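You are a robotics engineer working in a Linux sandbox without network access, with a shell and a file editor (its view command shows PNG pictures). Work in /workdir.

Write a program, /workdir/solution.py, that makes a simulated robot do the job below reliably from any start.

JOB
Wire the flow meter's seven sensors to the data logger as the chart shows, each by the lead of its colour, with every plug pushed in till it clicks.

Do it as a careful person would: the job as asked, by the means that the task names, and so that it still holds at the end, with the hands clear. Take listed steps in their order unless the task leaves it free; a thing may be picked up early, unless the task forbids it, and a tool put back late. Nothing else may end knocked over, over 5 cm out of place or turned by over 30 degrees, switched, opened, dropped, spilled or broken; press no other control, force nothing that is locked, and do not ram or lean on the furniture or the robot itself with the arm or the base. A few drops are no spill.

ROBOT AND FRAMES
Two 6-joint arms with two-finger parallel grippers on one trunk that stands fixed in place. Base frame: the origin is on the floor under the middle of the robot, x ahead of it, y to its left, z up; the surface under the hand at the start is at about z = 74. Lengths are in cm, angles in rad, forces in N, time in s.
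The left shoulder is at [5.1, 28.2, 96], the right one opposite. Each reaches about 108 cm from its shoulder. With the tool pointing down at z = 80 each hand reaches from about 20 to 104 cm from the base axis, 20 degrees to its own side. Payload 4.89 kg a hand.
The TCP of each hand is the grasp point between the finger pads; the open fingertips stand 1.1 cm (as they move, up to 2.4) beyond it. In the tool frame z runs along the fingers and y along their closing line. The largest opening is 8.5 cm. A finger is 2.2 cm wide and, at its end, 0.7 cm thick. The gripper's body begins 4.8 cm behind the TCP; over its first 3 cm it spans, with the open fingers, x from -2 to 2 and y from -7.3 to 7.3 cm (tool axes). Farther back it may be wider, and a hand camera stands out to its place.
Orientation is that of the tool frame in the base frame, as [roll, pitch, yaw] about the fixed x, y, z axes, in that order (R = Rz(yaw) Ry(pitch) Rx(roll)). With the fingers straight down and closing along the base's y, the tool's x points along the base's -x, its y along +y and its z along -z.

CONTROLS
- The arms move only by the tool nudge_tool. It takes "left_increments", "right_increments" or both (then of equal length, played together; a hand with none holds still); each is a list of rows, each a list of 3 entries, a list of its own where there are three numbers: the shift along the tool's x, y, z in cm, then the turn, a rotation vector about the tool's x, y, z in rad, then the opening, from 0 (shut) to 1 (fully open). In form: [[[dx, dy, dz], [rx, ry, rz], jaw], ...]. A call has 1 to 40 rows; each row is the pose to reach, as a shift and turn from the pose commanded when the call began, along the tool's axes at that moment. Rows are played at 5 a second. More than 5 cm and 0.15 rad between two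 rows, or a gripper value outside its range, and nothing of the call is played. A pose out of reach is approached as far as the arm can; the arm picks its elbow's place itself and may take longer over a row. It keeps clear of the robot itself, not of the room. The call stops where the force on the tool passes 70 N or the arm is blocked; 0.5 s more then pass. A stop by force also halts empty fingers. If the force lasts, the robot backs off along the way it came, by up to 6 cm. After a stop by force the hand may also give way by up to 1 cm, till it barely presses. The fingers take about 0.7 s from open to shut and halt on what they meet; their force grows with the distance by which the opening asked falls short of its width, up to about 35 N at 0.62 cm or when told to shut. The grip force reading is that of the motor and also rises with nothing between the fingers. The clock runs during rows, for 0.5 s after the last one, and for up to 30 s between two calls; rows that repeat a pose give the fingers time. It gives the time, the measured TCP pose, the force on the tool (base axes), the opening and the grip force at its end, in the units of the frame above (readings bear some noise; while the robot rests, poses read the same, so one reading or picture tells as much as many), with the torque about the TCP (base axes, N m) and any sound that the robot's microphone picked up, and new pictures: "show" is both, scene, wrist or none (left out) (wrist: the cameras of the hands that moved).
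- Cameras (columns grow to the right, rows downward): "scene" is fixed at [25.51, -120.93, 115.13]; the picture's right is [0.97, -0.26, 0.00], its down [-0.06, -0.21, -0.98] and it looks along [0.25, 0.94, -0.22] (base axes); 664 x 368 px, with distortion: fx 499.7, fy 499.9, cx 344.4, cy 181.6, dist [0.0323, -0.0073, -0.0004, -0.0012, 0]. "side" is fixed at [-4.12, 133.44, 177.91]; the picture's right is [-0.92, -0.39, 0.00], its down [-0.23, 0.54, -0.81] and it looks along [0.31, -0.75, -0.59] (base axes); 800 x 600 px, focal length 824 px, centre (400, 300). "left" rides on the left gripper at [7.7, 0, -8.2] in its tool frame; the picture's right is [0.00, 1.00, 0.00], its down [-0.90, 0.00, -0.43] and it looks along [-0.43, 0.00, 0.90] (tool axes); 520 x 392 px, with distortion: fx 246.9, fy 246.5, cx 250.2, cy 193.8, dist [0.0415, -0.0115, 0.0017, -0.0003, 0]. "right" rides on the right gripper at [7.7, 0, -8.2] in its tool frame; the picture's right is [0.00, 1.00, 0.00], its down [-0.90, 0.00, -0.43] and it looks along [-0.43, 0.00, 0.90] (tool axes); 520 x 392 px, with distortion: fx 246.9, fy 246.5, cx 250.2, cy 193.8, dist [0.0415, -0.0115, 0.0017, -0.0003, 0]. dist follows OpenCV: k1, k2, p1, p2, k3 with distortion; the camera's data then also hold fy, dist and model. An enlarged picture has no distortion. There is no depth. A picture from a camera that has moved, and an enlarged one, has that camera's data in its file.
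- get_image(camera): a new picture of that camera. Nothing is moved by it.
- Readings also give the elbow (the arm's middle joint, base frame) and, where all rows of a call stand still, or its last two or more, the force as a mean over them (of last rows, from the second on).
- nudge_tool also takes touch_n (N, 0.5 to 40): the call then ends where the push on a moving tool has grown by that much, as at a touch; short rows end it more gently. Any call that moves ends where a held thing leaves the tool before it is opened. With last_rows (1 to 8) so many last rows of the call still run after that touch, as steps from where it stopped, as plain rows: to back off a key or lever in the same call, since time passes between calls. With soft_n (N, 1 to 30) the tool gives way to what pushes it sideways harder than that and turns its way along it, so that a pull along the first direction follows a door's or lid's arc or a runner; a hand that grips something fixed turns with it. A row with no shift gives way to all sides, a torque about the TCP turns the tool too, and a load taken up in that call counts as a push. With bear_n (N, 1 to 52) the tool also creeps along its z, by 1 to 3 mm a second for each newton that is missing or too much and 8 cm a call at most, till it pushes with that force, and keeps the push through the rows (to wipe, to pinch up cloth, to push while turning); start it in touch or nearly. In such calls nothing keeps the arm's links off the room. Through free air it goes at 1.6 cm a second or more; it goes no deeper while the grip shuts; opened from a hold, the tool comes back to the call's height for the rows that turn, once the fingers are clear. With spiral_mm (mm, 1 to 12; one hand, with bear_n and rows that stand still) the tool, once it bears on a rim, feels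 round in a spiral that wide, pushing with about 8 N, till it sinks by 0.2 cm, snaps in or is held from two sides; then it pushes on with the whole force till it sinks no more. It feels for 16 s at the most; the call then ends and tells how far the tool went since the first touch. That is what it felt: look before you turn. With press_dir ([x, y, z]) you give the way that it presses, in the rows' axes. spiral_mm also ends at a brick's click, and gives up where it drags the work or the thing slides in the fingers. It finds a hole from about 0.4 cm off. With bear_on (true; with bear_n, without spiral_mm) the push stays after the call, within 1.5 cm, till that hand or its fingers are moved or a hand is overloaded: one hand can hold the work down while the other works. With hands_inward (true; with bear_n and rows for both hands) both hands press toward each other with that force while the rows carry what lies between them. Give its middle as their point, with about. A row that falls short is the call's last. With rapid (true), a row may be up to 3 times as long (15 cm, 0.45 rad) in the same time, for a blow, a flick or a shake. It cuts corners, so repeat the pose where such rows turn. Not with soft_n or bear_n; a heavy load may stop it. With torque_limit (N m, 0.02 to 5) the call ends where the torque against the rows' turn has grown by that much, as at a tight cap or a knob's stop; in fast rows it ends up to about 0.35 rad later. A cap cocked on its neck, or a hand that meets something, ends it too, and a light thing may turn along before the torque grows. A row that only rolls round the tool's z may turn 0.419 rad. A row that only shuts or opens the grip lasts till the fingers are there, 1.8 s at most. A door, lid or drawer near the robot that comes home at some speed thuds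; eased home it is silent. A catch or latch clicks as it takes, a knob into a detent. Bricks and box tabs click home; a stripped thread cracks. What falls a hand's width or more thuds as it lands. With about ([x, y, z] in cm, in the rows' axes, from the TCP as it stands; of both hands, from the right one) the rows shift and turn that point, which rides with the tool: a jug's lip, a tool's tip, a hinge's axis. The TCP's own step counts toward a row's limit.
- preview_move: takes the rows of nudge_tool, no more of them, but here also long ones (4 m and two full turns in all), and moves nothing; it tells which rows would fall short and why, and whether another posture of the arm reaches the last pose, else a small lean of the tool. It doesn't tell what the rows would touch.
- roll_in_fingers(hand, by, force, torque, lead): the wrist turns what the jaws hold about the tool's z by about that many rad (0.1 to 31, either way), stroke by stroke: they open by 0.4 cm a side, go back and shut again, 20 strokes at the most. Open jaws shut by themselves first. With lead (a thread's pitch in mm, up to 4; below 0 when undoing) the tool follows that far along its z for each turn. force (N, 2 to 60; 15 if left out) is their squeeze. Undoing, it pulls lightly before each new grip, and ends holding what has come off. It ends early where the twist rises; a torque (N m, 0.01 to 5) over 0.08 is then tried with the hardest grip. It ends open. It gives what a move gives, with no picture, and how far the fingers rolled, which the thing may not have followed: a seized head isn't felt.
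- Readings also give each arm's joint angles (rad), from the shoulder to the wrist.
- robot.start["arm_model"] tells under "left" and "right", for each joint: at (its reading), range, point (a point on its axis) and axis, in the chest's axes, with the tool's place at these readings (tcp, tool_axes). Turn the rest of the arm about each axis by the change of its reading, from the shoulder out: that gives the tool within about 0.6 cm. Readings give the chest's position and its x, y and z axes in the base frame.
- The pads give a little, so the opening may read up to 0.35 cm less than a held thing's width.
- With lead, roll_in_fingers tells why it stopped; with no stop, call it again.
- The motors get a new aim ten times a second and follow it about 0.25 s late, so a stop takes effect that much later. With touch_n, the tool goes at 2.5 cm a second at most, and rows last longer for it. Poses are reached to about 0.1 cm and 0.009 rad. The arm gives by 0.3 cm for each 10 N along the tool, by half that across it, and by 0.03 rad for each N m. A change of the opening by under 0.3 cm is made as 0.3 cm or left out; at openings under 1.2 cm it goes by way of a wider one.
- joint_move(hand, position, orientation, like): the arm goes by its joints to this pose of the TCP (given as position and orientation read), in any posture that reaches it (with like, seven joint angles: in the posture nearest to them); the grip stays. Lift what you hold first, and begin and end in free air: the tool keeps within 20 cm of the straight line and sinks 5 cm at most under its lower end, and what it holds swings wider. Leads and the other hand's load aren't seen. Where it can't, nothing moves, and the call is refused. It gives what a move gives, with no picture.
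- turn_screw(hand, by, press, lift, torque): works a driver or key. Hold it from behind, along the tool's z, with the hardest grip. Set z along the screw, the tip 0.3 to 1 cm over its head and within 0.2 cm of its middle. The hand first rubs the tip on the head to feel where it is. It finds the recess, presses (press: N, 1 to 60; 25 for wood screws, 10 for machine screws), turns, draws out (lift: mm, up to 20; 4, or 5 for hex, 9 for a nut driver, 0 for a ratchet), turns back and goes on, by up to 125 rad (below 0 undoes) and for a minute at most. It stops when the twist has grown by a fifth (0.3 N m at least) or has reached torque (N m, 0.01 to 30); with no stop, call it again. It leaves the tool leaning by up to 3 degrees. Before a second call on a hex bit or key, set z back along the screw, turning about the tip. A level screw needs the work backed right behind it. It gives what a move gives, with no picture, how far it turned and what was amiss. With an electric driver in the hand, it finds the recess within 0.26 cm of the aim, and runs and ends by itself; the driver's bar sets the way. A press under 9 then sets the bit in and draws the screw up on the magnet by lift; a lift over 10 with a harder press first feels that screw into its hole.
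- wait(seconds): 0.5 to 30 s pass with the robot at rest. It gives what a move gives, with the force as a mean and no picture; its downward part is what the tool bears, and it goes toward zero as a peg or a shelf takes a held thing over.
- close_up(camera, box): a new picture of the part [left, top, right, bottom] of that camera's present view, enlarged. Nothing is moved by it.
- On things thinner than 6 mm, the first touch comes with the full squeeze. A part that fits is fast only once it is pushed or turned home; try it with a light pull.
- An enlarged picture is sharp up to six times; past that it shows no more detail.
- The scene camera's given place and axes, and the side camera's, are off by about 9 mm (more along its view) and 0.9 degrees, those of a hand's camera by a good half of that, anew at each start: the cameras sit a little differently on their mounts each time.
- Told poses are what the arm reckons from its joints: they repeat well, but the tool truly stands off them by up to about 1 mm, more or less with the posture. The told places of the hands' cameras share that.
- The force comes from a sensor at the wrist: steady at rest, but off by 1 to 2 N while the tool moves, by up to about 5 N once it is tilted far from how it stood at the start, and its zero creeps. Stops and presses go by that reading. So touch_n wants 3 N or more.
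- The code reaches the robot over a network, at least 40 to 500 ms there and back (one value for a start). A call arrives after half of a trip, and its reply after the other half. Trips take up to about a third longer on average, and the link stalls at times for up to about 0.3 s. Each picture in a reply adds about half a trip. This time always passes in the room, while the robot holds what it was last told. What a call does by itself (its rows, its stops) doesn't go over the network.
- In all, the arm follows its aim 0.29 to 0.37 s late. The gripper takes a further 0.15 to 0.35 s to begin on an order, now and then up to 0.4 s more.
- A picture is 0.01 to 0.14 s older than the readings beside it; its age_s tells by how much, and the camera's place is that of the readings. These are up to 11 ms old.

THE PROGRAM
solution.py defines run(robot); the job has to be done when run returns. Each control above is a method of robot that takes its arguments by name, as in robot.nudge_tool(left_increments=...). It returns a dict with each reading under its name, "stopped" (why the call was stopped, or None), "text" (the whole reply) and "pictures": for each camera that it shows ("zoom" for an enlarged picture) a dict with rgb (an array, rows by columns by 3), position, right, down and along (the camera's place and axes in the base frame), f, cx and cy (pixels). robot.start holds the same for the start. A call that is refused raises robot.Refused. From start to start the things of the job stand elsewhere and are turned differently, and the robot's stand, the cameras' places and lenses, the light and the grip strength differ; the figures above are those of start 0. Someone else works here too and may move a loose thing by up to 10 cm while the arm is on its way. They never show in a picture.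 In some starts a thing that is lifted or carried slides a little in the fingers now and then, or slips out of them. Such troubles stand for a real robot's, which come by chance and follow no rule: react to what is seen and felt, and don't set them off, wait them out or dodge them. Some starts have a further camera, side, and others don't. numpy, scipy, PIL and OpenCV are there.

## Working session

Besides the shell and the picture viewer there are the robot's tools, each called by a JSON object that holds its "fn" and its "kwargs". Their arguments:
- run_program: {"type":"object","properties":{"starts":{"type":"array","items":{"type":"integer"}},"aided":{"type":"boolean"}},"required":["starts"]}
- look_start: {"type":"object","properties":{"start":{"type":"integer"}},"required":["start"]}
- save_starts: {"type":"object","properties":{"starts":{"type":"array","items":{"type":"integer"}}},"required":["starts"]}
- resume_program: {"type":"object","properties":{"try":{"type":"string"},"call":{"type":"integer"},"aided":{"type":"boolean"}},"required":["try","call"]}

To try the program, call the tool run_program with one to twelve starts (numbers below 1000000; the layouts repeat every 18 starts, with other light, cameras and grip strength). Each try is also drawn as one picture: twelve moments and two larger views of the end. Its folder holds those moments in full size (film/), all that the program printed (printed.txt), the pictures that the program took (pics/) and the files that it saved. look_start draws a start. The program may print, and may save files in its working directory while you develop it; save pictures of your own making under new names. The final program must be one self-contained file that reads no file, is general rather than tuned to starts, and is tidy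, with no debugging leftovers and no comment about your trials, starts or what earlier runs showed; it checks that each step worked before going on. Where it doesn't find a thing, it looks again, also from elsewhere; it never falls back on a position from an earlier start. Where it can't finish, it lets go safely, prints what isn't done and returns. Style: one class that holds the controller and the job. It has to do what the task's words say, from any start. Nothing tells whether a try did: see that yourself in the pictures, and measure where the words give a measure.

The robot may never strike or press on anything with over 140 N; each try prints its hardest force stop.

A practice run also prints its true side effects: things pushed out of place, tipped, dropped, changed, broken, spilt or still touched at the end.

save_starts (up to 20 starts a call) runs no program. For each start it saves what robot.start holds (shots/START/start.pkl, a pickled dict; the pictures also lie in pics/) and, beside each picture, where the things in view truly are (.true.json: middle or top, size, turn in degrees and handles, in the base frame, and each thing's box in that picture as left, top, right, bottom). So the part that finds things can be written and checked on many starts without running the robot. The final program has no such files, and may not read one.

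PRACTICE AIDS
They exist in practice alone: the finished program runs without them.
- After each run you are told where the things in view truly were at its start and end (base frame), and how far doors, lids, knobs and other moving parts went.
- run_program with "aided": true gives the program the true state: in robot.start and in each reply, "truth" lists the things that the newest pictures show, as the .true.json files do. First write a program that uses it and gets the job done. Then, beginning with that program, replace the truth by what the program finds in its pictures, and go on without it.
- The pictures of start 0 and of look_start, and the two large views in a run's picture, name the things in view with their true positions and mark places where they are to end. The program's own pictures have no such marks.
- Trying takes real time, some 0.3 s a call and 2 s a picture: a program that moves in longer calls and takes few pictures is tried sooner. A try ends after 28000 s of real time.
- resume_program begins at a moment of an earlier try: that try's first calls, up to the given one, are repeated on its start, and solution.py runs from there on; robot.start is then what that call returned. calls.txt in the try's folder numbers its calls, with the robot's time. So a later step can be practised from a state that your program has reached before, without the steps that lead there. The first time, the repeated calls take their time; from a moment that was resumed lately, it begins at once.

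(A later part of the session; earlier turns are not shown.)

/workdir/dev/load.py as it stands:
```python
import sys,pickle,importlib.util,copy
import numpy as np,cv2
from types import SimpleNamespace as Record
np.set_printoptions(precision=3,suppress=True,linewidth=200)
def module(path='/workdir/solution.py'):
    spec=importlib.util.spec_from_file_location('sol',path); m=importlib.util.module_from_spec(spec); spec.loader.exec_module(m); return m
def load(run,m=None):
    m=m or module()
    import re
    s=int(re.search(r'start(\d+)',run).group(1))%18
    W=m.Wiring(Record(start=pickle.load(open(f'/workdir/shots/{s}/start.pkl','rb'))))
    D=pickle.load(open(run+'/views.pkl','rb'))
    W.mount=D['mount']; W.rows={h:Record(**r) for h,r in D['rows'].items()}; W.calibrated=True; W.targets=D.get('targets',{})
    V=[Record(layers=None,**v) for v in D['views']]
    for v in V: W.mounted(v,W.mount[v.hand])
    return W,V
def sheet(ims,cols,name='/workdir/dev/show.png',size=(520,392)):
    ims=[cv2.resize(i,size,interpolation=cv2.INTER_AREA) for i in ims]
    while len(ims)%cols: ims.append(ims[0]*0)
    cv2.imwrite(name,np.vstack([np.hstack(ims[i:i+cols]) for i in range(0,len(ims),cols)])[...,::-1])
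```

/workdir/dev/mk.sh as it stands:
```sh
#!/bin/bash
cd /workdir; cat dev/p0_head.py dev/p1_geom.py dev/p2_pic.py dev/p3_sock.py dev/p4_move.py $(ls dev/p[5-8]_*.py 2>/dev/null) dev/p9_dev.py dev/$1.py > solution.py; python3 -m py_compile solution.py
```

View /workdir/dev/show.png

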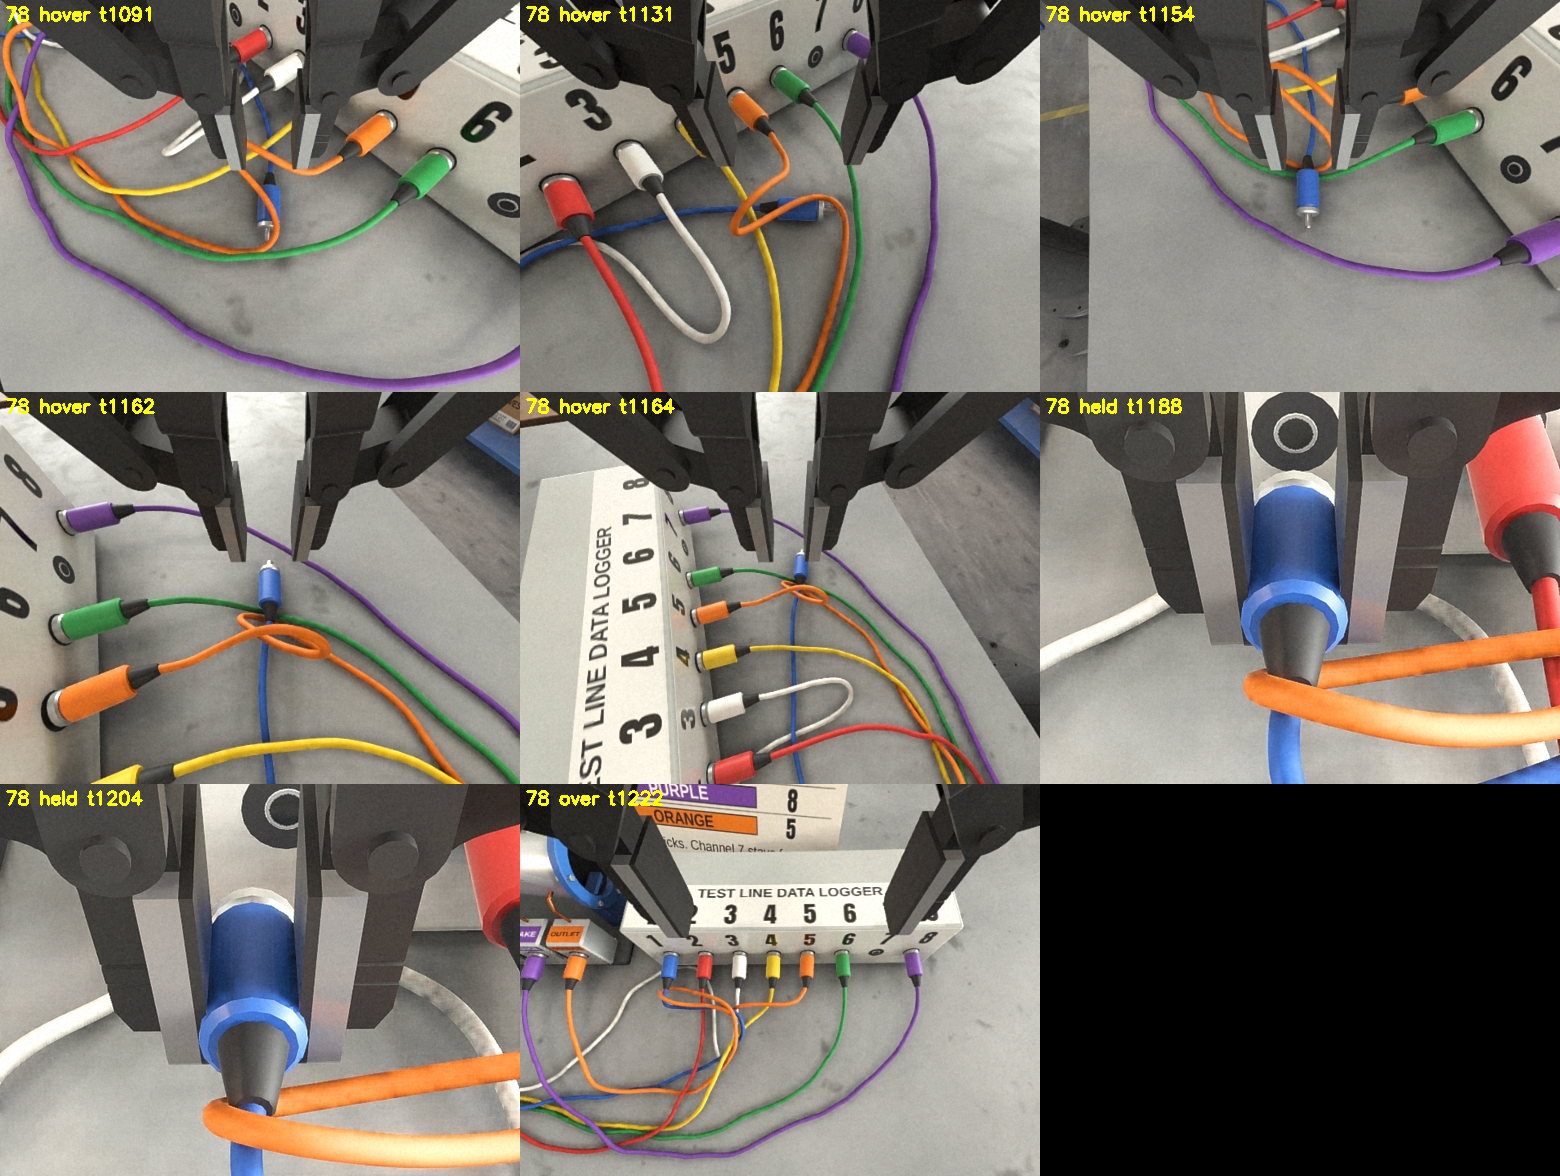

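```bash
cd /workdir/dev; ./mk.sh x3; mkdir -p old4; cp p*.py old4/; du -sh /workdir/runs; df -h /workdir | tail -1
```

```text
4.7G	/workdir/runs
/dev/vda        252G  6.5G   75G   8% /
```

{"fn": "run_program", "kwargs": {"starts": [83,84,85,86,87,88,89,91,92,96,98,104]}}

```text
start 83: the program ran to its end; ended at 885 s after 343 calls; force stops 0; side effects: none; picture: runs/020_start83/film.png
truly, at the start (base frame, cm): red lead middle [65.6, 0.3, 74.2]; red plug middle [65.2, 32.3, 74.7], turned -179.0 degrees; red plug middle [65.9, -31.7, 74.7], turned 1.0 degrees; yellow lead middle [84.5, 13.8, 74.2]; yellow plug middle [81.9, 45.5, 74.7], turned -177.0 degrees; yellow plug middle [86.3, -17.9, 74.7], turned 4.0 degrees; blue lead middle [83.1, 1.0, 74.3]; blue plug middle [85.5, 32.7, 74.7], turned 173.0 degrees; blue plug middle [84.0, -30.9, 74.7], turned -1.0 degrees; green lead middle [74.1, -5.8, 74.2]; green plug middle [72.0, 26.2, 74.7], turned -176.0 degrees; green plug middle [76.3, -37.7, 74.7], turned 4.0 degrees; white lead middle [80.8, 7.0, 74.2]; white plug middle [80.8, 39.0, 74.7], turned 180.0 degrees; white plug middle [80.8, -25.0, 74.7], turned 0.0 degrees; purple lead middle [69.3, 11.1, 74.2]
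truly, at the end (base frame, cm): red lead middle [72.7, 15.9, 75.4]; red plug middle [86.0, 36.5, 77.6], turned 93.0 degrees; red plug middle [86.0, -4.7, 77.6], turned 93.0 degrees; yellow lead middle [78.3, 11.5, 74.9]; yellow plug middle [86.0, 32.0, 77.6], turned 93.0 degrees; yellow plug middle [86.0, -12.5, 77.6], turned 92.0 degrees; blue lead middle [77.9, 14.3, 75.1]; blue plug middle [86.0, 27.5, 77.6], turned 93.0 degrees; blue plug middle [86.0, -0.9, 77.6], turned 93.0 degrees; green lead middle [73.4, 0.7, 75.1]; green plug middle [86.0, 23.0, 77.6], turned 94.0 degrees; green plug middle [86.0, -20.3, 77.6], turned 93.0 degrees; white lead middle [77.8, 6.0, 75.3]; white plug middle [86.0, 18.5, 77.6], turned 92.0 degrees; white plug middle [86.0, -8.6, 77.6], turned 93.0 degrees; purple lead middle [73.0, -6.4, 75.3]
los+ lpf~ lpf+ lws+ lgf+ lbe> lbf+ lyf+ lrf+ rbe> rbf+ rrs+ rws+ rye0 rye0 rye> ryf+ ro? rof+ rgf+ rpf+ !rw 0.2

start 84: the program ran to its end; ended at 742 s after 295 calls; force stops 0; side effects: none; picture: runs/020_start84/film.png
truly, at the start (base frame, cm): red lead middle [50.9, 7.9, 74.2]; red plug middle [50.8, 39.9, 74.7], turned -180.0 degrees; red plug middle [51.1, -24.1, 74.7], turned 0.0 degrees; yellow lead middle [59.2, 16.4, 74.2]; yellow plug middle [58.7, 48.4, 74.7], turned -179.0 degrees; yellow plug middle [61.5, -15.4, 74.7], turned 13.0 degrees; blue lead middle [70.7, -0.9, 74.2]; blue plug middle [69.0, 31.0, 74.7], turned -175.0 degrees; blue plug middle [72.6, -32.8, 74.7], turned 3.0 degrees; green lead middle [58.1, 6.2, 74.2]; green plug middle [57.7, 38.2, 74.7], turned 179.0 degrees; green plug middle [59.2, -25.7, 74.7], turned 4.0 degrees; white lead middle [66.7, 10.0, 74.2];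 white plug middle [67.3, 41.8, 74.7], turned -178.0 degrees; white plug middle [66.6, -21.8, 74.7], turned 1.0 degrees; purple lead middle [65.6, 23.5, 74.5]
truly, at the end (base frame, cm): red lead middle [58.2, 19.5, 75.2]; red plug middle [71.0, 41.5, 77.6], turned 94.0 degrees; red plug middle [71.0, 0.2, 77.6], turned 93.0 degrees; yellow lead middle [59.1, 15.3, 75.2]; yellow plug middle [71.0, 37.0, 77.6], turned 93.0 degrees; yellow plug middle [71.0, -7.5, 77.6], turned 91.0 degrees; blue lead middle [67.8, 10.2, 75.4]; blue plug middle [71.0, 32.5, 77.6], turned 93.0 degrees; blue plug middle [71.0, 4.2, 77.6], turned 92.0 degrees; green lead middle [58.9, 6.9, 75.2]; green plug middle [71.0, 28.0, 77.6], turned 93.0 degrees; green plug middle [71.0, -15.3, 77.6], turned 90.0 degrees; white lead middle [58.4, 13.9, 75.2]; white plug middle [71.0, 23.5, 77.6], turned 93.0 degrees; white plug middle [71.0, -3.6, 77.6], turned 92.0 degrees; purple lead middle [58.6, 0.3, 75.6]
los+ lpe~ lpf+ lwf+ lbe> lbf+ lgs+ lrf+ lyf+ rrf+ rwf+ rbr> rbf+ rys+ rof+ rgs+ rpf+

start 85: the program ran to its end; ended at 964 s after 344 calls; force stops 0; side effects: none; picture: runs/020_start85/film.png
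truly, at the start (base frame, cm): red lead middle [46.8, -17.6, 74.2]; red plug middle [47.1, 14.3, 74.7], turned 179.0 degrees; red plug middle [46.4, -49.6, 74.7], turned -1.0 degrees; yellow lead middle [56.8, -0.5, 74.3]; yellow plug middle [55.8, 31.2, 74.7], turned 178.0 degrees; yellow plug middle [65.9, -30.3, 74.8], turned 26.0 degrees; blue lead middle [64.2, -10.3, 74.2]; blue plug middle [64.6, 21.7, 74.7], turned 179.0 degrees; blue plug middle [63.9, -42.2, 74.7], turned -1.0 degrees; green lead middle [53.2, -17.2, 74.2]; green plug middle [52.3, 14.8, 74.7], turned -178.0 degrees; green plug middle [54.7, -49.1, 74.7], turned 2.0 degrees; white lead middle [61.3, -1.4, 74.2]; white plug middle [62.7, 30.5, 74.7], turned 177.0 degrees; white plug middle [59.8, -33.4, 74.7], turned -3.0 degrees; purple lead middle [48.2, -1.3, 74.2]
truly, at the end (base frame, cm): red lead middle [52.7, 5.2, 75.3]; red plug middle [65.9, 26.5, 77.6], turned 93.0 degrees; red plug middle [66.0, -14.7, 77.6], turned 91.0 degrees; yellow lead middle [54.8, -0.1, 75.0]; yellow plug middle [65.9, 22.0, 77.6], turned 94.0 degrees; yellow plug middle [66.0, -22.5, 77.6], turned 92.0 degrees; blue lead middle [57.9, -0.1, 75.1]; blue plug middle [66.0, 17.5, 77.6], turned 92.0 degrees; blue plug middle [66.0, -10.9, 77.6], turned 91.0 degrees; green lead middle [54.3, -10.6, 75.1]; green plug middle [66.0, 13.0, 77.6], turned 94.0 degrees; green plug middle [66.0, -30.3, 77.6], turned 93.0 degrees; white lead middle [56.2, -7.5, 75.2]; white plug middle [66.0, 8.5, 77.5], turned 94.0 degrees; white plug middle [66.0, -18.6, 77.6], turned 93.0 degrees; purple lead middle [53.5, -16.1, 75.2]
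lof+ lps~ lwf+ lpc> lpf+ lrf] lgs+ lbe> lbf+ lyf+ lrf+ rbe> rbf+ rrs+ rws+ rye> ryf+ roc> rof+ rgf+ rpf+ !rw 0.2

start 86: the program ran to its end; ended at 831 s after 317 calls; force stops 0; side effects: none; picture: runs/020_start86/film.png
truly, at the start (base frame, cm): red lead middle [31.3, -49.1, 74.2]; red plug middle [31.4, -17.1, 74.7], turned 180.0 degrees; red plug middle [31.1, -81.1, 74.7], turned -1.0 degrees; yellow lead middle [51.7, -34.2, 74.2]; yellow plug middle [51.5, -2.2, 74.7], turned -180.0 degrees; yellow plug middle [51.8, -66.2, 74.7], turned 0.0 degrees; blue lead middle [50.0, -46.1, 74.2]; blue plug middle [49.3, -14.1, 74.7], turned -179.0 degrees; blue plug middle [50.8, -78.0, 74.7], turned 1.0 degrees; green lead middle [37.2, -49.6, 74.2]; green plug middle [38.0, -17.6, 74.7], turned 179.0 degrees; green plug middle [36.4, -81.5, 74.7], turned -2.0 degrees; white lead middle [46.3, -42.3, 74.2]; white plug middle [42.7, -10.8, 74.7], turned -166.0 degrees; white plug middle [48.2, -73.8, 74.7], turned -10.0 degrees; purple lead middle [33.1, -42.5, 74.2]
truly, at the end (base frame, cm): red lead middle [37.7, -35.0, 75.3]; red plug middle [51.0, -13.5, 77.6], turned 93.0 degrees; red plug middle [51.0, -54.7, 77.5], turned 94.0 degrees; yellow lead middle [40.9, -38.2, 75.0]; yellow plug middle [51.0, -18.0, 77.6], turned 94.0 degrees; yellow plug middle [51.0, -62.5, 77.6], turned 91.0 degrees; blue lead middle [43.2, -41.7, 75.5]; blue plug middle [51.0, -22.5, 77.6], turned 92.0 degrees; blue plug middle [51.0, -50.8, 77.6], turned 89.0 degrees; green lead middle [38.1, -48.9, 75.5]; green plug middle [51.0, -27.0, 77.6], turned 92.0 degrees; green plug middle [51.0, -70.3, 77.6], turned 91.0 degrees; white lead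 middle [37.7, -47.4, 75.4]; white plug middle [51.0, -31.5, 77.6], turned 92.0 degrees; white plug middle [51.0, -58.6, 77.6], turned 92.0 degrees; purple lead middle [38.1, -56.1, 75.7]
lof+ lpf~ lp0 lwf+ lps+ lgf+ lbe> lbf+ lrf+ lyf+ rrs+ rbe> rbf+ rwe> rye> ryf+ rwf+ rof+ rgf+ rpf+

start 87: the program ran to its end; ended at 734 s after 285 calls; force stops 0; side effects: none; picture: runs/020_start87/film.png
truly, at the start (base frame, cm): red lead middle [50.9, -14.5, 74.2]; red plug middle [49.9, 17.5, 74.7], turned -178.0 degrees; red plug middle [52.0, -46.4, 74.7], turned 2.0 degrees; yellow lead middle [63.1, -0.3, 74.3]; yellow plug middle [67.5, 31.1, 74.7], turned 174.0 degrees; yellow plug middle [59.1, -31.5, 74.7], turned 4.0 degrees; blue lead middle [69.2, -23.0, 74.2]; blue plug middle [68.5, 9.0, 74.7], turned -179.0 degrees; blue plug middle [69.9, -55.0, 74.7], turned 1.0 degrees; green lead middle [57.4, -14.0, 74.2]; green plug middle [57.4, 18.0, 74.7], turned 180.0 degrees; green plug middle [57.4, -46.0, 74.7], turned 0.0 degrees; white lead middle [65.9, -8.0, 74.2]; white plug middle [65.6, 23.9, 74.8], turned -179.0 degrees; white plug middle [65.8, -40.0, 74.7], turned 0.0 degrees; purple lead middle [55.1, -7.1, 74.2]
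truly, at the end (base frame, cm): red lead middle [57.7, 1.0, 75.5]; red plug middle [71.0, 21.5, 77.6], turned 93.0 degrees; red plug middle [71.0, -19.7, 77.6], turned 92.0 degrees; yellow lead middle [58.9, -4.6, 75.3]; yellow plug middle [71.0, 17.0, 77.6], turned 93.0 degrees; yellow plug middle [71.0, -27.5, 77.6], turned 93.0 degrees; blue lead middle [65.0, -6.2, 75.3]; blue plug middle [71.0, 12.5, 77.6], turned 93.0 degrees; blue plug middle [71.0, -15.9, 77.6], turned 94.0 degrees; green lead middle [58.3, -14.0, 75.3]; green plug middle [71.0, 8.0, 77.5], turned 94.0 degrees; green plug middle [71.0, -35.3, 77.6], turned 93.0 degrees; white lead middle [65.3, -9.9, 75.1]; white plug middle [71.0, 3.5, 77.6], turned 90.0 degrees; white plug middle [71.0, -23.7, 77.5], turned -91.0 degrees; purple lead middle [58.1, -21.1, 75.3]
lof+ lpf~ lpf+ lbf+ lws+ lgf+ lyf+ lrf+ rbe> rbf+ rrs+ rws+ ryf+ rof+ rgf+ rpf+

start 88: the program ran to its end; ended at 778 s after 299 calls; force stops 0; side effects: none; picture: runs/020_start88/film.png
truly, at the start (base frame, cm): red lead middle [61.4, -19.4, 74.2]; red plug middle [62.1, 12.2, 74.7], turned -179.0 degrees; red plug middle [64.7, -50.9, 74.7], turned 2.0 degrees; yellow lead middle [71.0, 1.6, 74.2]; yellow plug middle [71.8, 33.6, 74.7], turned 179.0 degrees; yellow plug middle [70.6, -30.3, 74.7], turned -1.0 degrees; blue lead middle [78.1, -20.2, 74.2]; blue plug middle [81.3, 11.3, 74.7], turned 162.0 degrees; blue plug middle [78.1, -52.2, 74.7], turned 0.0 degrees; green lead middle [66.0, -12.2, 74.2]; green plug middle [67.4, 19.8, 74.7], turned 177.0 degrees; green plug middle [66.0, -44.1, 74.7], turned 7.0 degrees; white lead middle [76.6, -0.7, 74.2]; white plug middle [77.4,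 31.2, 74.7], turned 178.0 degrees; white plug middle [75.8, -32.7, 74.7], turned -2.0 degrees; purple lead middle [63.3, -2.6, 74.3]
truly, at the end (base frame, cm): red lead middle [67.6, 5.7, 75.4]; red plug middle [81.0, 26.5, 77.6], turned 94.0 degrees; red plug middle [81.0, -14.7, 77.6], turned 93.0 degrees; yellow lead middle [69.6, -0.4, 75.0]; yellow plug middle [81.0, 22.0, 77.6], turned 94.0 degrees; yellow plug middle [81.0, -22.5, 77.6], turned 92.0 degrees; blue lead middle [68.5, -0.6, 75.2]; blue plug middle [81.0, 17.5, 77.6], turned 93.0 degrees; blue plug middle [81.0, -10.9, 77.6], turned 93.0 degrees; green lead middle [68.3, -9.4, 75.2]; green plug middle [81.0, 13.0, 77.6], turned 94.0 degrees; green plug middle [81.0, -30.3, 77.6], turned 92.0 degrees; white lead middle [76.1, -6.7, 75.3]; white plug middle [81.0, 8.5, 77.6], turned 91.0 degrees; white plug middle [81.0, -18.7, 77.6], turned 93.0 degrees; purple lead middle [68.3, -16.0, 75.3]
los+ lpf~ lpF+ lbe0 lbe] lwf+ lgf+ lbf+ lyf+ lrf+ rbf+ rrs+ rwf+ rys+ rof+ rgf+ rpf+

start 89: the program ran to its end; ended at 883 s after 339 calls; force stops 0; side effects: none; picture: runs/020_start89/film.png
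truly, at the start (base frame, cm): red lead middle [54.3, -10.6, 74.2]; red plug middle [52.3, 21.3, 74.7], turned -177.0 degrees; red plug middle [56.3, -42.6, 74.7], turned 3.0 degrees; yellow lead middle [59.4, 3.3, 74.2]; yellow plug middle [58.9, 35.3, 74.7], turned -179.0 degrees; yellow plug middle [60.0, -28.6, 74.7], turned 1.0 degrees; blue lead middle [72.6, -17.4, 74.3]; blue plug middle [67.6, 14.2, 74.7], turned -170.0 degrees; blue plug middle [76.3, -49.1, 74.7], turned 7.0 degrees; green lead middle [69.4, 7.7, 74.2]; green plug middle [70.0, 39.1, 74.7], turned 180.0 degrees; green plug middle [70.0, -23.5, 74.7], turned 10.0 degrees; white lead middle [64.2, 5.1, 74.2]; white plug middle [63.0, 37.0, 74.7], turned -178.0 degrees; white plug middle [65.3, -26.9, 74.7], turned 2.0 degrees; purple lead middle [52.0, -1.2, 74.2]
truly, at the end (base frame, cm): red lead middle [57.7, 10.9, 75.2]; red plug middle [71.0, 31.5, 77.6], turned 92.0 degrees; red plug middle [71.0, -9.7, 77.6], turned 91.0 degrees; yellow lead middle [59.3, 4.6, 75.1]; yellow plug middle [71.0, 27.0, 77.6], turned 91.0 degrees; yellow plug middle [71.0, -17.5, 77.6], turned 92.0 degrees; blue lead middle [65.5, -0.5, 76.0]; blue plug middle [70.9, 22.5, 77.6], turned 91.0 degrees; blue plug middle [71.0, -5.8, 77.6], turned 91.0 degrees; green lead middle [64.5, -1.6, 75.2]; green plug middle [71.0, 18.0, 77.6], turned 91.0 degrees; green plug middle [71.0, -25.3, 77.6], turned -90.0 degrees; white lead middle [59.7, -2.7, 75.6]; white plug middle [71.0, 13.6, 77.6], turned 91.0 degrees; white plug middle [71.0, -13.6, 77.6], turned -90.0 degrees; purple lead middle [57.9, -11.9, 75.3]
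los+ lbf] lpf~ lps+ lwf+ lrf] lgf+ lbs+ lyf+ lrf+ rbr> rrs+ rwf+ rys+ rbr> rbr> rbf+ rge> rof+ rgf+ rpf+

start 91: the program ran to its end; ended at 811 s after 306 calls; force stops 0; side effects: none; picture: runs/020_start91/film.png
truly, at the start (base frame, cm): red lead middle [39.0, -20.4, 74.2]; red plug middle [40.1, 11.5, 74.7], turned 180.0 degrees; red plug middle [39.9, -52.1, 74.7], turned 5.0 degrees; yellow lead middle [61.1, 1.3, 74.2]; yellow plug middle [60.0, 33.2, 74.7], turned -175.0 degrees; yellow plug middle [61.7, -30.7, 74.7], turned 2.0 degrees; blue lead middle [60.0, -7.4, 74.2]; blue plug middle [58.7, 24.5, 74.7], turned -177.0 degrees; blue plug middle [60.9, -39.4, 74.7], turned 1.0 degrees; green lead middle [48.1, -7.3, 74.2]; green plug middle [47.7, 24.7, 74.7], turned -179.0 degrees; green plug middle [48.5, -39.3, 74.7], turned 1.0 degrees; white lead middle [55.4, -1.4, 74.2]; white plug middle [55.3, 30.6, 74.7], turned -180.0 degrees; white plug middle [55.5, -33.3, 74.7], turned 0.0 degrees; purple lead middle [42.3, -12.6, 74.2]
truly, at the end (base frame, cm): red lead middle [47.5, 6.1, 75.4]; red plug middle [60.9, 26.5, 77.6], turned 94.0 degrees; red plug middle [61.0, -14.7, 77.6], turned -93.0 degrees; yellow lead middle [53.0, 1.6, 74.9]; yellow plug middle [60.9, 22.0, 77.6], turned 94.0 degrees; yellow plug middle [61.0, -22.5, 77.6], turned 92.0 degrees; blue lead middle [52.9, 4.0, 75.1]; blue plug middle [61.0, 17.5, 77.6], turned 93.0 degrees; blue plug middle [61.0, -10.8, 77.6], turned 93.0 degrees; green lead middle [48.0, -8.6, 75.4]; green plug middle [61.0, 13.0, 77.6], turned 93.0 degrees; green plug middle [61.0, -30.3, 77.6], turned 92.0 degrees; white lead middle [49.9, -5.5, 75.0]; white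 plug middle [61.0, 8.5, 77.6], turned 93.0 degrees; white plug middle [61.0, -18.6, 77.5], turned 94.0 degrees; purple lead middle [48.0, -16.3, 75.4]
lof+ lpf+ lwf+ lgf+ lbe> lbf+ lyf+ lrf+ rbe> rbf+ rrs+ rwf+ rye> ryf+ rof+ rgf+ rpf+ !rw 0.18

start 92: the program ran to its end; ended at 890 s after 305 calls; force stops 0; side effects: none; picture: runs/020_start92/film.png
truly, at the start (base frame, cm): red lead middle [61.9, -9.3, 74.2]; red plug middle [60.8, 22.6, 74.7], turned -178.0 degrees; red plug middle [62.9, -41.3, 74.7], turned 2.0 degrees; yellow lead middle [70.1, -2.6, 74.2]; yellow plug middle [69.3, 29.4, 74.7], turned -179.0 degrees; yellow plug middle [71.0, -34.5, 74.7], turned 1.0 degrees; blue lead middle [78.9, -10.1, 74.2]; blue plug middle [79.0, 21.8, 74.7], turned 180.0 degrees; blue plug middle [78.9, -42.1, 74.7], turned 0.0 degrees; green lead middle [67.4, -9.0, 74.2]; green plug middle [67.4, 23.0, 74.7], turned -180.0 degrees; green plug middle [67.4, -41.0, 74.7], turned 0.0 degrees; white lead middle [76.4, -2.0, 74.2]; white plug middle [77.1, 30.0, 74.7], turned 178.0 degrees; white plug middle [75.6, -33.9, 74.7], turned -2.0 degrees; purple lead middle [63.3, -1.5, 74.2]
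truly, at the end (base frame, cm): red lead middle [67.7, 6.0, 75.3]; red plug middle [81.0, 26.5, 77.6], turned 93.0 degrees; red plug middle [81.0, -14.7, 77.6], turned 93.0 degrees; yellow lead middle [69.3, -0.6, 75.1]; yellow plug middle [81.0, 22.0, 77.6], turned 93.0 degrees; yellow plug middle [81.0, -22.5, 77.6], turned 93.0 degrees; blue lead middle [74.8, 2.0, 75.6]; blue plug middle [81.0, 17.5, 77.6], turned 91.0 degrees; blue plug middle [81.0, -10.8, 77.6], turned -92.0 degrees; green lead middle [68.4, -8.2, 75.1]; green plug middle [81.0, 13.0, 77.6], turned 93.0 degrees; green plug middle [81.0, -30.3, 77.6], turned 93.0 degrees; white lead middle [73.1, -2.4, 75.2]; white plug middle [81.0, 8.6, 77.6], turned 92.0 degrees; white plug middle [81.0, -18.6, 77.6], turned 93.0 degrees; purple lead middle [68.0, -17.6, 75.3]
lof+ lps~ lps+ lwf+ lgf+ lbe> lbf+ lrf] lyf+ lrf+ rbe> rbf+ rrs+ rws+ ryf+ rof+ rgf+ rpf+

start 96: the program ran to its end; ended at 1144 s after 431 calls; force stops 0; side effects: none; picture: runs/020_start96/film.png
truly, at the start (base frame, cm): red lead middle [51.8, -12.8, 74.2]; red plug middle [51.9, 19.2, 74.7], turned 180.0 degrees; red plug middle [51.8, -44.7, 74.7], turned -1.0 degrees; yellow lead middle [60.2, -3.0, 74.2]; yellow plug middle [60.2, 29.0, 74.7], turned -180.0 degrees; yellow plug middle [60.2, -35.0, 74.7], turned 0.0 degrees; blue lead middle [68.8, -12.0, 74.3]; blue plug middle [65.5, 19.3, 74.8], turned -163.0 degrees; blue plug middle [68.0, -43.9, 74.7], turned -1.0 degrees; green lead middle [57.2, -9.3, 74.2]; green plug middle [57.6, 22.7, 74.7], turned 179.0 degrees; green plug middle [56.8, -41.3, 74.7], turned -1.0 degrees; white lead middle [66.9, -4.3, 74.2]; white plug middle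 [68.6, 27.4, 74.7], turned -179.0 degrees; white plug middle [66.7, -36.1, 74.7], turned -2.0 degrees; purple lead middle [54.3, -2.5, 74.2]
truly, at the end (base frame, cm): red lead middle [58.2, 4.3, 75.3]; red plug middle [71.0, 26.5, 77.6], turned 94.0 degrees; red plug middle [71.0, -14.8, 77.6], turned 93.0 degrees; yellow lead middle [59.5, -1.2, 75.2]; yellow plug middle [71.0, 22.0, 77.6], turned 93.0 degrees; blue lead middle [63.6, 5.4, 75.1]; blue plug middle [71.0, 17.5, 77.5], turned 93.0 degrees; blue plug middle [71.0, -10.9, 77.6], turned 93.0 degrees; green lead middle [58.7, -8.1, 75.1]; green plug middle [71.0, 13.0, 77.6], turned 93.0 degrees; white lead middle [64.0, -4.5, 75.1]; white plug middle [71.0, 8.5, 77.6], turned 93.0 degrees; white plug middle [70.9, -18.7, 77.6], turned 90.0 degrees; purple lead middle [59.7, -13.7, 75.8]; purple plug middle [71.0, 4.0, 77.6], turned 92.0 degrees; purple plug middle [71.0, -38.1, 77.6], turned 92.0 degrees
loc> loc~ lpf~ los+ lpb> lpc~ lwF+ lpb> lpc~ lpb> lbf] lgs+ lrf] lbs+ lps] lyf+ lrf+ lpf+ rbe> rbF+ rwf+ rrf- rrf+ rys+ rpf] rof+ rgf+ rpf+

start 98: the program ran to its end; ended at 914 s after 368 calls; force stops 1, the hardest at 70 N; side effects: none; picture: runs/020_start98/film.png
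truly, at the start (base frame, cm): red lead middle [49.9, -15.7, 74.2]; red plug middle [46.3, 16.0, 74.7], turned -174.0 degrees; red plug middle [52.6, -47.5, 74.7], turned 5.0 degrees; yellow lead middle [54.5, -2.0, 74.2]; yellow plug middle [54.6, 30.0, 74.7], turned -180.0 degrees; yellow plug middle [54.6, -33.9, 74.7], turned 0.0 degrees; blue lead middle [61.8, -15.9, 74.3]; blue plug middle [66.3, 15.2, 74.7], turned 154.0 degrees; blue plug middle [60.3, -47.8, 74.7], turned -4.0 degrees; green lead middle [50.2, -12.9, 74.4]; green plug middle [51.5, 18.0, 74.7], turned -167.0 degrees; green plug middle [48.3, -43.8, 74.7], turned 12.0 degrees; white lead middle [64.7, -4.3, 74.2]; white plug middle [62.5, 27.1, 74.7], turned 168.0 degrees; white plug middle [66.2, -36.1, 74.7], turned 3.0 degrees; purple lead middle [51.5, 0.8, 74.4]
truly, at the end (base frame, cm): red lead middle [52.9, 5.3, 75.2]; red plug middle [66.0, 26.5, 77.6], turned 93.0 degrees; red plug middle [66.0, -14.7, 77.6], turned 93.0 degrees; yellow lead middle [54.8, -0.8, 75.0]; yellow plug middle [66.0, 22.0, 77.6], turned 93.0 degrees; yellow plug middle [66.0, -22.6, 77.6], turned 91.0 degrees; blue lead middle [61.4, -2.0, 75.1]; blue plug middle [66.0, 17.5, 77.6], turned 92.0 degrees; blue plug middle [66.0, -10.9, 77.6], turned 93.0 degrees; green lead middle [53.3, -8.4, 75.3]; green plug middle [66.0, 13.0, 77.6], turned 93.0 degrees; green plug middle [66.0, -30.3, 77.6], turned 93.0 degrees; white lead middle [62.3, -8.2, 75.2]; white plug middle [66.0, 8.5, 77.6], turned 89.0 degrees; white plug middle [66.0, -18.6, 77.6], turned -90.0 degrees; purple lead middle [53.2, -16.5, 75.2]
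lof+ lps~ lpb> lpf+ lwf+ lrf] lbe0 lbe] lgs- lgf- lgf+ lbf+ lyf+ lrf+ rbe> rbf+ rrf+ ryf+ rof+ rwe> rwf+ rgf+ rpf+

start 104: the program ran to its end; ended at 857 s after 330 calls; force stops 0; side effects: none; picture: runs/020_start104/film.png
truly, at the start (base frame, cm): red lead middle [31.3, -49.1, 74.2]; red plug middle [31.4, -17.1, 74.7], turned 180.0 degrees; red plug middle [31.1, -81.1, 74.7], turned -1.0 degrees; yellow lead middle [51.7, -34.2, 74.2]; yellow plug middle [51.5, -2.2, 74.7], turned -180.0 degrees; yellow plug middle [51.8, -66.2, 74.7], turned 0.0 degrees; blue lead middle [50.0, -46.1, 74.2]; blue plug middle [49.3, -14.1, 74.7], turned -179.0 degrees; blue plug middle [50.8, -78.0, 74.7], turned 1.0 degrees; green lead middle [37.2, -49.6, 74.2]; green plug middle [38.0, -17.6, 74.7], turned 179.0 degrees; green plug middle [36.4, -81.5, 74.7], turned -2.0 degrees; white lead middle [46.3, -42.3, 74.2]; white plug middle [42.7, -10.8, 74.7], turned -166.0 degrees; white plug middle [48.2, -73.8, 74.7], turned -10.0 degrees; purple lead middle [33.1, -42.5, 74.2]
truly, at the end (base frame, cm): red lead middle [37.7, -35.0, 75.5]; red plug middle [51.0, -13.5, 77.6], turned 93.0 degrees; red plug middle [51.0, -54.7, 77.6], turned 93.0 degrees; yellow lead middle [42.9, -38.2, 74.9]; yellow plug middle [51.0, -18.0, 77.6], turned 94.0 degrees; yellow plug middle [51.0, -62.5, 77.6], turned 91.0 degrees; blue lead middle [43.7, -40.7, 75.2]; blue plug middle [51.0, -22.5, 77.6], turned 92.0 degrees; blue plug middle [51.0, -50.8, 77.6], turned 91.0 degrees; green lead middle [38.7, -49.7, 75.1]; green plug middle [51.0, -27.0, 77.6], turned 93.0 degrees; green plug middle [51.0, -70.3, 77.6], turned 91.0 degrees; white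 lead middle [38.5, -44.2, 75.1]; white plug middle [51.0, -31.5, 77.6], turned 92.0 degrees; white plug middle [51.0, -58.6, 77.6], turned 93.0 degrees; purple lead middle [38.2, -56.9, 75.5]
lof+ lpf~ lp0 lwf+ lps+ lgf+ lbe> lbf+ lrf+ lyf+ rrs+ rwc> rwf+ rbe> rbf+ rye> ryf+ rof+ rgf+ rpf+ !rw 0.17
```

```bash
cd /workdir/dev; grep -n "take green" /workdir/runs/020_start98/trace.txt | head -3; awk '/take green/{n++} n>=1&&n<=3' /workdir/runs/020_start98/trace.txt | head -62 | cut -c1-215;  python3 - <<'E'
from load import *
W,V=load('/workdir/runs/020_start98'); ims=[]
ts=[v for v in V if v.hand=='left' and v.tag in('held','miss','hover','over')]
k=[i for i,v in enumerate(ts) if v.tag=='miss']; print(k,[round(ts[i].time) for i in k])
E
```

```text
127:# 318.9 take green [] 1.54 ('shallow', 3.0, 0.0, 2.2)
150:# 376.9 take green [] 1.72 ('full', 0.42, 0.0, 2.2)
162:# 403.9 take green [] 1.48 ('full', 0.56, 0.0, 2.2)
# 318.9 take green [] 1.54 ('shallow', 3.0, 0.0, 2.2)
pick l 323.1 [52.58, 16.13, 77.08] [-3.136, 0.084, -1.742] F [0.1, 0.1, 0.7] w 2.17 0.0   
pick l 324.6 [52.59, 16.13, 77.07] [3.14, 0.087, -1.742] F [-0.3, -0.2, 0.7] w 1.4 33.8   
carry l 333.3 [61.84, 13.12, 84.09] [-3.141, 0.087, -2.502] F [-0.1, 0.5, 0.9] w 1.4 33.7   
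carry l 336.2 [63.19, 12.95, 80.0] [3.141, 0.087, 3.14] F [-0.3, -0.2, 1.1] w 1.4 33.5   
# 336.2 held green [0.02 0.   2.33] [-1.    0.    0.09] -> [ 0.11 -0.07  1.86] [-1.   -0.03 -0.02] 0.77
push l 338.1 [64.29, 13.1, 79.58] [-3.14, -0.017, -3.142] F [-0.2, 0.3, 0.3] w 1.4 34.1   
push l 340.0 [64.9, 13.18, 79.56] [-3.14, -0.016, -3.142] F [-0.6, -0.3, 0.2] w 1.4 34.3   stopped in row 7 (left hand): the force on the tool changed by as much as was asked; the commanded pose now li
push l 342.1 [64.95, 13.17, 79.61] [-3.142, -0.035, 3.14] F [-20.5, 1.3, 6.0] w 1.4 33.8   
# 342.1 pushed green 20 -0.12 -0.11 False
push l 356.3 [65.74, 13.07, 80.59] [-3.101, 0.014, 3.135] F [-0.1, 0.7, 1.1] w 0.0 27.1  [0.79, -0.09, 0.99] stopped in row 7 (left hand): the held thing left the tool; the commanded pose is now the measured one
push l 358.4 [66.42, 13.06, 80.63] [-3.104, -0.009, 3.135] F [-31.7, 0.9, 9.1] w 0.0 27.3   
# 358.4 pushed green 32 -0.12 1.41 False
push l 360.5 [66.43, 13.05, 80.63] [-3.105, -0.015, 3.135] F [-46.5, 4.6, 11.6] w 0.0 27.4   
# 360.5 pushed green 45 -0.12 1.41 False
push l 362.6 [66.38, 13.07, 80.59] [-3.102, 0.009, 3.135] F [-5.2, 0.3, 3.8] w 0.0 27.4   
miss l 365.7 [63.62, 13.18, 79.51] [3.14, -0.015, -3.14] F [-0.1, 0.2, 0.6] w 0.0 27.9   
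held l 366.9 [63.61, 13.19, 79.53] [3.14, -0.014, -3.14] F [0.3, 0.6, 0.7] w 2.27 0.1   
held l 368.4 [63.67, 13.11, 83.44] [3.14, -0.014, -3.14] F [-0.5, 0.2, 0.2] w 2.27 0.0   
over l 371.4 [58.98, 21.01, 94.99] [-3.14, -0.099, 3.142] F [0.0, 0.0, 0.4] w 8.5 0.2   
# 371.4 plugs left [('y', [-12.9, 16.8], 1.6), ('r', [-18.9, 12.9], 1.7), ('b', [-7.1, 11.3], 1.3), ('g', [-1.6, -0.6], -0.0)]
hover l 374.6 [65.39, 12.72, 86.33] [-3.006, 0.162, 3.11] F [0.0, 0.3, 1.1] w 2.17 0.1   
hover l 376.9 [65.5, 12.81, 82.46] [-2.998, 0.171, 3.121] F [0.0, 0.5, 0.9] w 2.17 0.0   
# 376.9 take green [] 1.72 ('full', 0.42, 0.0, 2.2)
pick l 381.1 [65.62, 13.02, 76.92] [-2.999, 0.169, -3.122] F [0.2, 0.1, 1.1] w 2.17 0.2   
pick l 382.8 [65.6, 12.95, 76.92] [-2.999, 0.171, -3.124] F [-0.2, -2.1, 0.9] w 1.44 33.7   
carry l 388.7 [63.0, 13.07, 79.83] [-3.135, 0.169, -3.136] F [0.2, 0.1, 0.6] w 1.44 33.7   
# 388.7 held green [0.03 0.   2.21] [-0.99  0.    0.17] -> [0.64 0.12 3.18] [-0.71  0.01  0.7 ] 0.47
shift l 392.1 [61.2, 12.99, 78.91] [3.137, 0.169, -3.138] F [0.3, 0.1, 0.8] w 1.44 33.9   
shift l 393.8 [61.18, 13.01, 77.08] [3.137, 0.167, -3.138] F [-0.6, 0.3, 0.6] w 1.44 33.6   
shift l 395.1 [61.17, 13.01, 77.08] [3.137, 0.169, -3.138] F [-0.4, 0.8, 1.0] w 2.2 0.1   
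shift l 397.1 [60.9, 13.04, 83.46] [3.136, 0.171, -3.138] F [-0.2, 0.2, 0.8] w 2.2 0.0   
over l 400.4 [58.95, 20.98, 95.03] [-3.142, -0.099, -3.139] F [-0.2, 0.0, 0.2] w 8.47 0.0   
# 400.4 plugs left [('y', [-12.9, 16.8], 1.6), ('r', [-18.9, 12.9], 1.7), ('b', [-7.1, 11.3], 1.2), ('g', [-6.4, 0.7], 0.0)]
hover l 403.9 [60.7, 13.7, 82.4] [-3.14, 0.167, -3.128] F [0.1, 0.2, 0.7] w 2.2 0.1   
# 403.9 take green [] 1.48 ('full', 0.56, 0.0, 2.2)
pick l 408.3 [60.75, 13.63, 76.66] [-3.14, 0.168, 3.127] F [0.3, -0.2, 1.2] w 2.2 0.0   
pick l 409.8 [60.68, 13.66, 76.74] [3.14, 0.176, 3.128] F [-0.1, -0.3, 1.0] w 1.4 34.0   
carry l 415.3 [63.02, 13.02, 79.68] [3.14, 0.176, 3.136] F [0.3, -0.1, 0.9] w 1.4 34.1   
# 415.3 held green [-0.09  0.    2.04] [-0.98  0.    0.18] -> [ 0.06 -0.    1.79] [-0.97 -0.01  0.23] 0.86
push l 417.0 [63.78, 12.97, 79.37] [-3.14, 0.23, -3.138] F [-0.2, -0.2, 0.9] w 1.4 33.9   
push l 418.9 [64.43, 13.02, 79.46] [-3.139, 0.232, -3.138] F [0.1, 0.2, 1.2] w 1.4 33.7   stopped in row 6 (left hand): the force on the tool changed by as much as was asked; the commanded pose now li
push l 421.0 [64.91, 12.99, 79.5] [3.141, 0.216, -3.14] F [-18.8, 0.8, 4.0] w 1.4 33.7   
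# 421.0 pushed green 20 -0.1 0.35 False
push l 423.1 [65.43, 13.01, 79.46] [3.14, 0.206, -3.14] F [-32.6, 4.7, 5.1] w 1.4 34.1 snap  
# 423.1 pushed green 32 -0.1 0.85 True
push l 425.2 [65.44, 13.01, 79.45] [3.138, 0.208, -3.14] F [-31.9, 4.6, 5.2] w 1.4 33.7   
push l 427.3 [65.4, 13.02, 79.41] [-3.14, 0.223, -3.138] F [-4.8, 0.0, 0.7] w 1.4 33.6   
push l 429.0 [65.4, 13.02, 79.42] [-3.14, 0.223, -3.138] F [-0.5, 0.3, 0.9] w 2.27 0.1   
push l 430.5 [65.15, 13.05, 83.37] [3.141, 0.236, -3.14] F [0.0, 0.2, 0.5] w 2.27 0.0   
over l 433.4 [59.02, 21.0, 95.0] [-3.138, -0.099, -3.14] F [-0.4, 0.2, 0.0] w 8.47 0.1   
# 433.4 plugs left [('y', [-12.9, 16.8], 1.6), ('r', [-18.9, 12.8], 1.7), ('b', [-7.1, 11.3], 1.3)]
hover l 437.9 [60.26, 23.93, 82.47] [3.134, 0.171, -1.892] F [-0.2, -0.2, 0.8] w 2.2 0.1   
# 437.9 take blue [] 1.6 ('full', 0.79, 0.0, 2.2)
pick l 442.4 [60.27, 23.85, 76.6] [3.142, 0.168, -1.864] F [-0.6, -0.6, 0.9] w 2.2 0.2   
pick l 443.8 [60.27, 23.85, 76.61] [-3.14, 0.168, -1.864] F [-0.3, -0.3, 0.8] w 1.4 33.6   
carry l 452.6 [62.83, 17.47, 80.07] [-3.14, 0.171, -3.134] F [-0.2, 0.4, 1.0] w 1.4 33.8   
carry l 453.4 [62.88, 17.54, 79.57] [-3.14, 0.171, 3.14] F [0.4, 0.4, 1.0] w 1.4 33.6   
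# 453.4 held blue [-0.14  0.    1.91] [-0.99  0.    0.17] -> [-0.13  0.01  1.92] [-0.99  0.    0.16] 0.88
push l 455.2 [63.76, 17.48, 79.57] [3.138, 0.162, 3.138] F [-0.4, 0.2, 0.6] w 1.4 33.3   
push l 457.4 [64.5, 17.49, 79.54] [3.138, 0.164, 3.138] F [0.0, 0.4, 0.2] w 1.4 34.0   stopped in row 8 (left hand): the force on the tool changed by as much as was asked; the commanded pose now li
push l 459.5 [64.92, 17.5, 79.61] [3.135, 0.148, 3.14] F [-17.6, 2.8, 3.9] w 1.4 34.2   
[21] [363]
```

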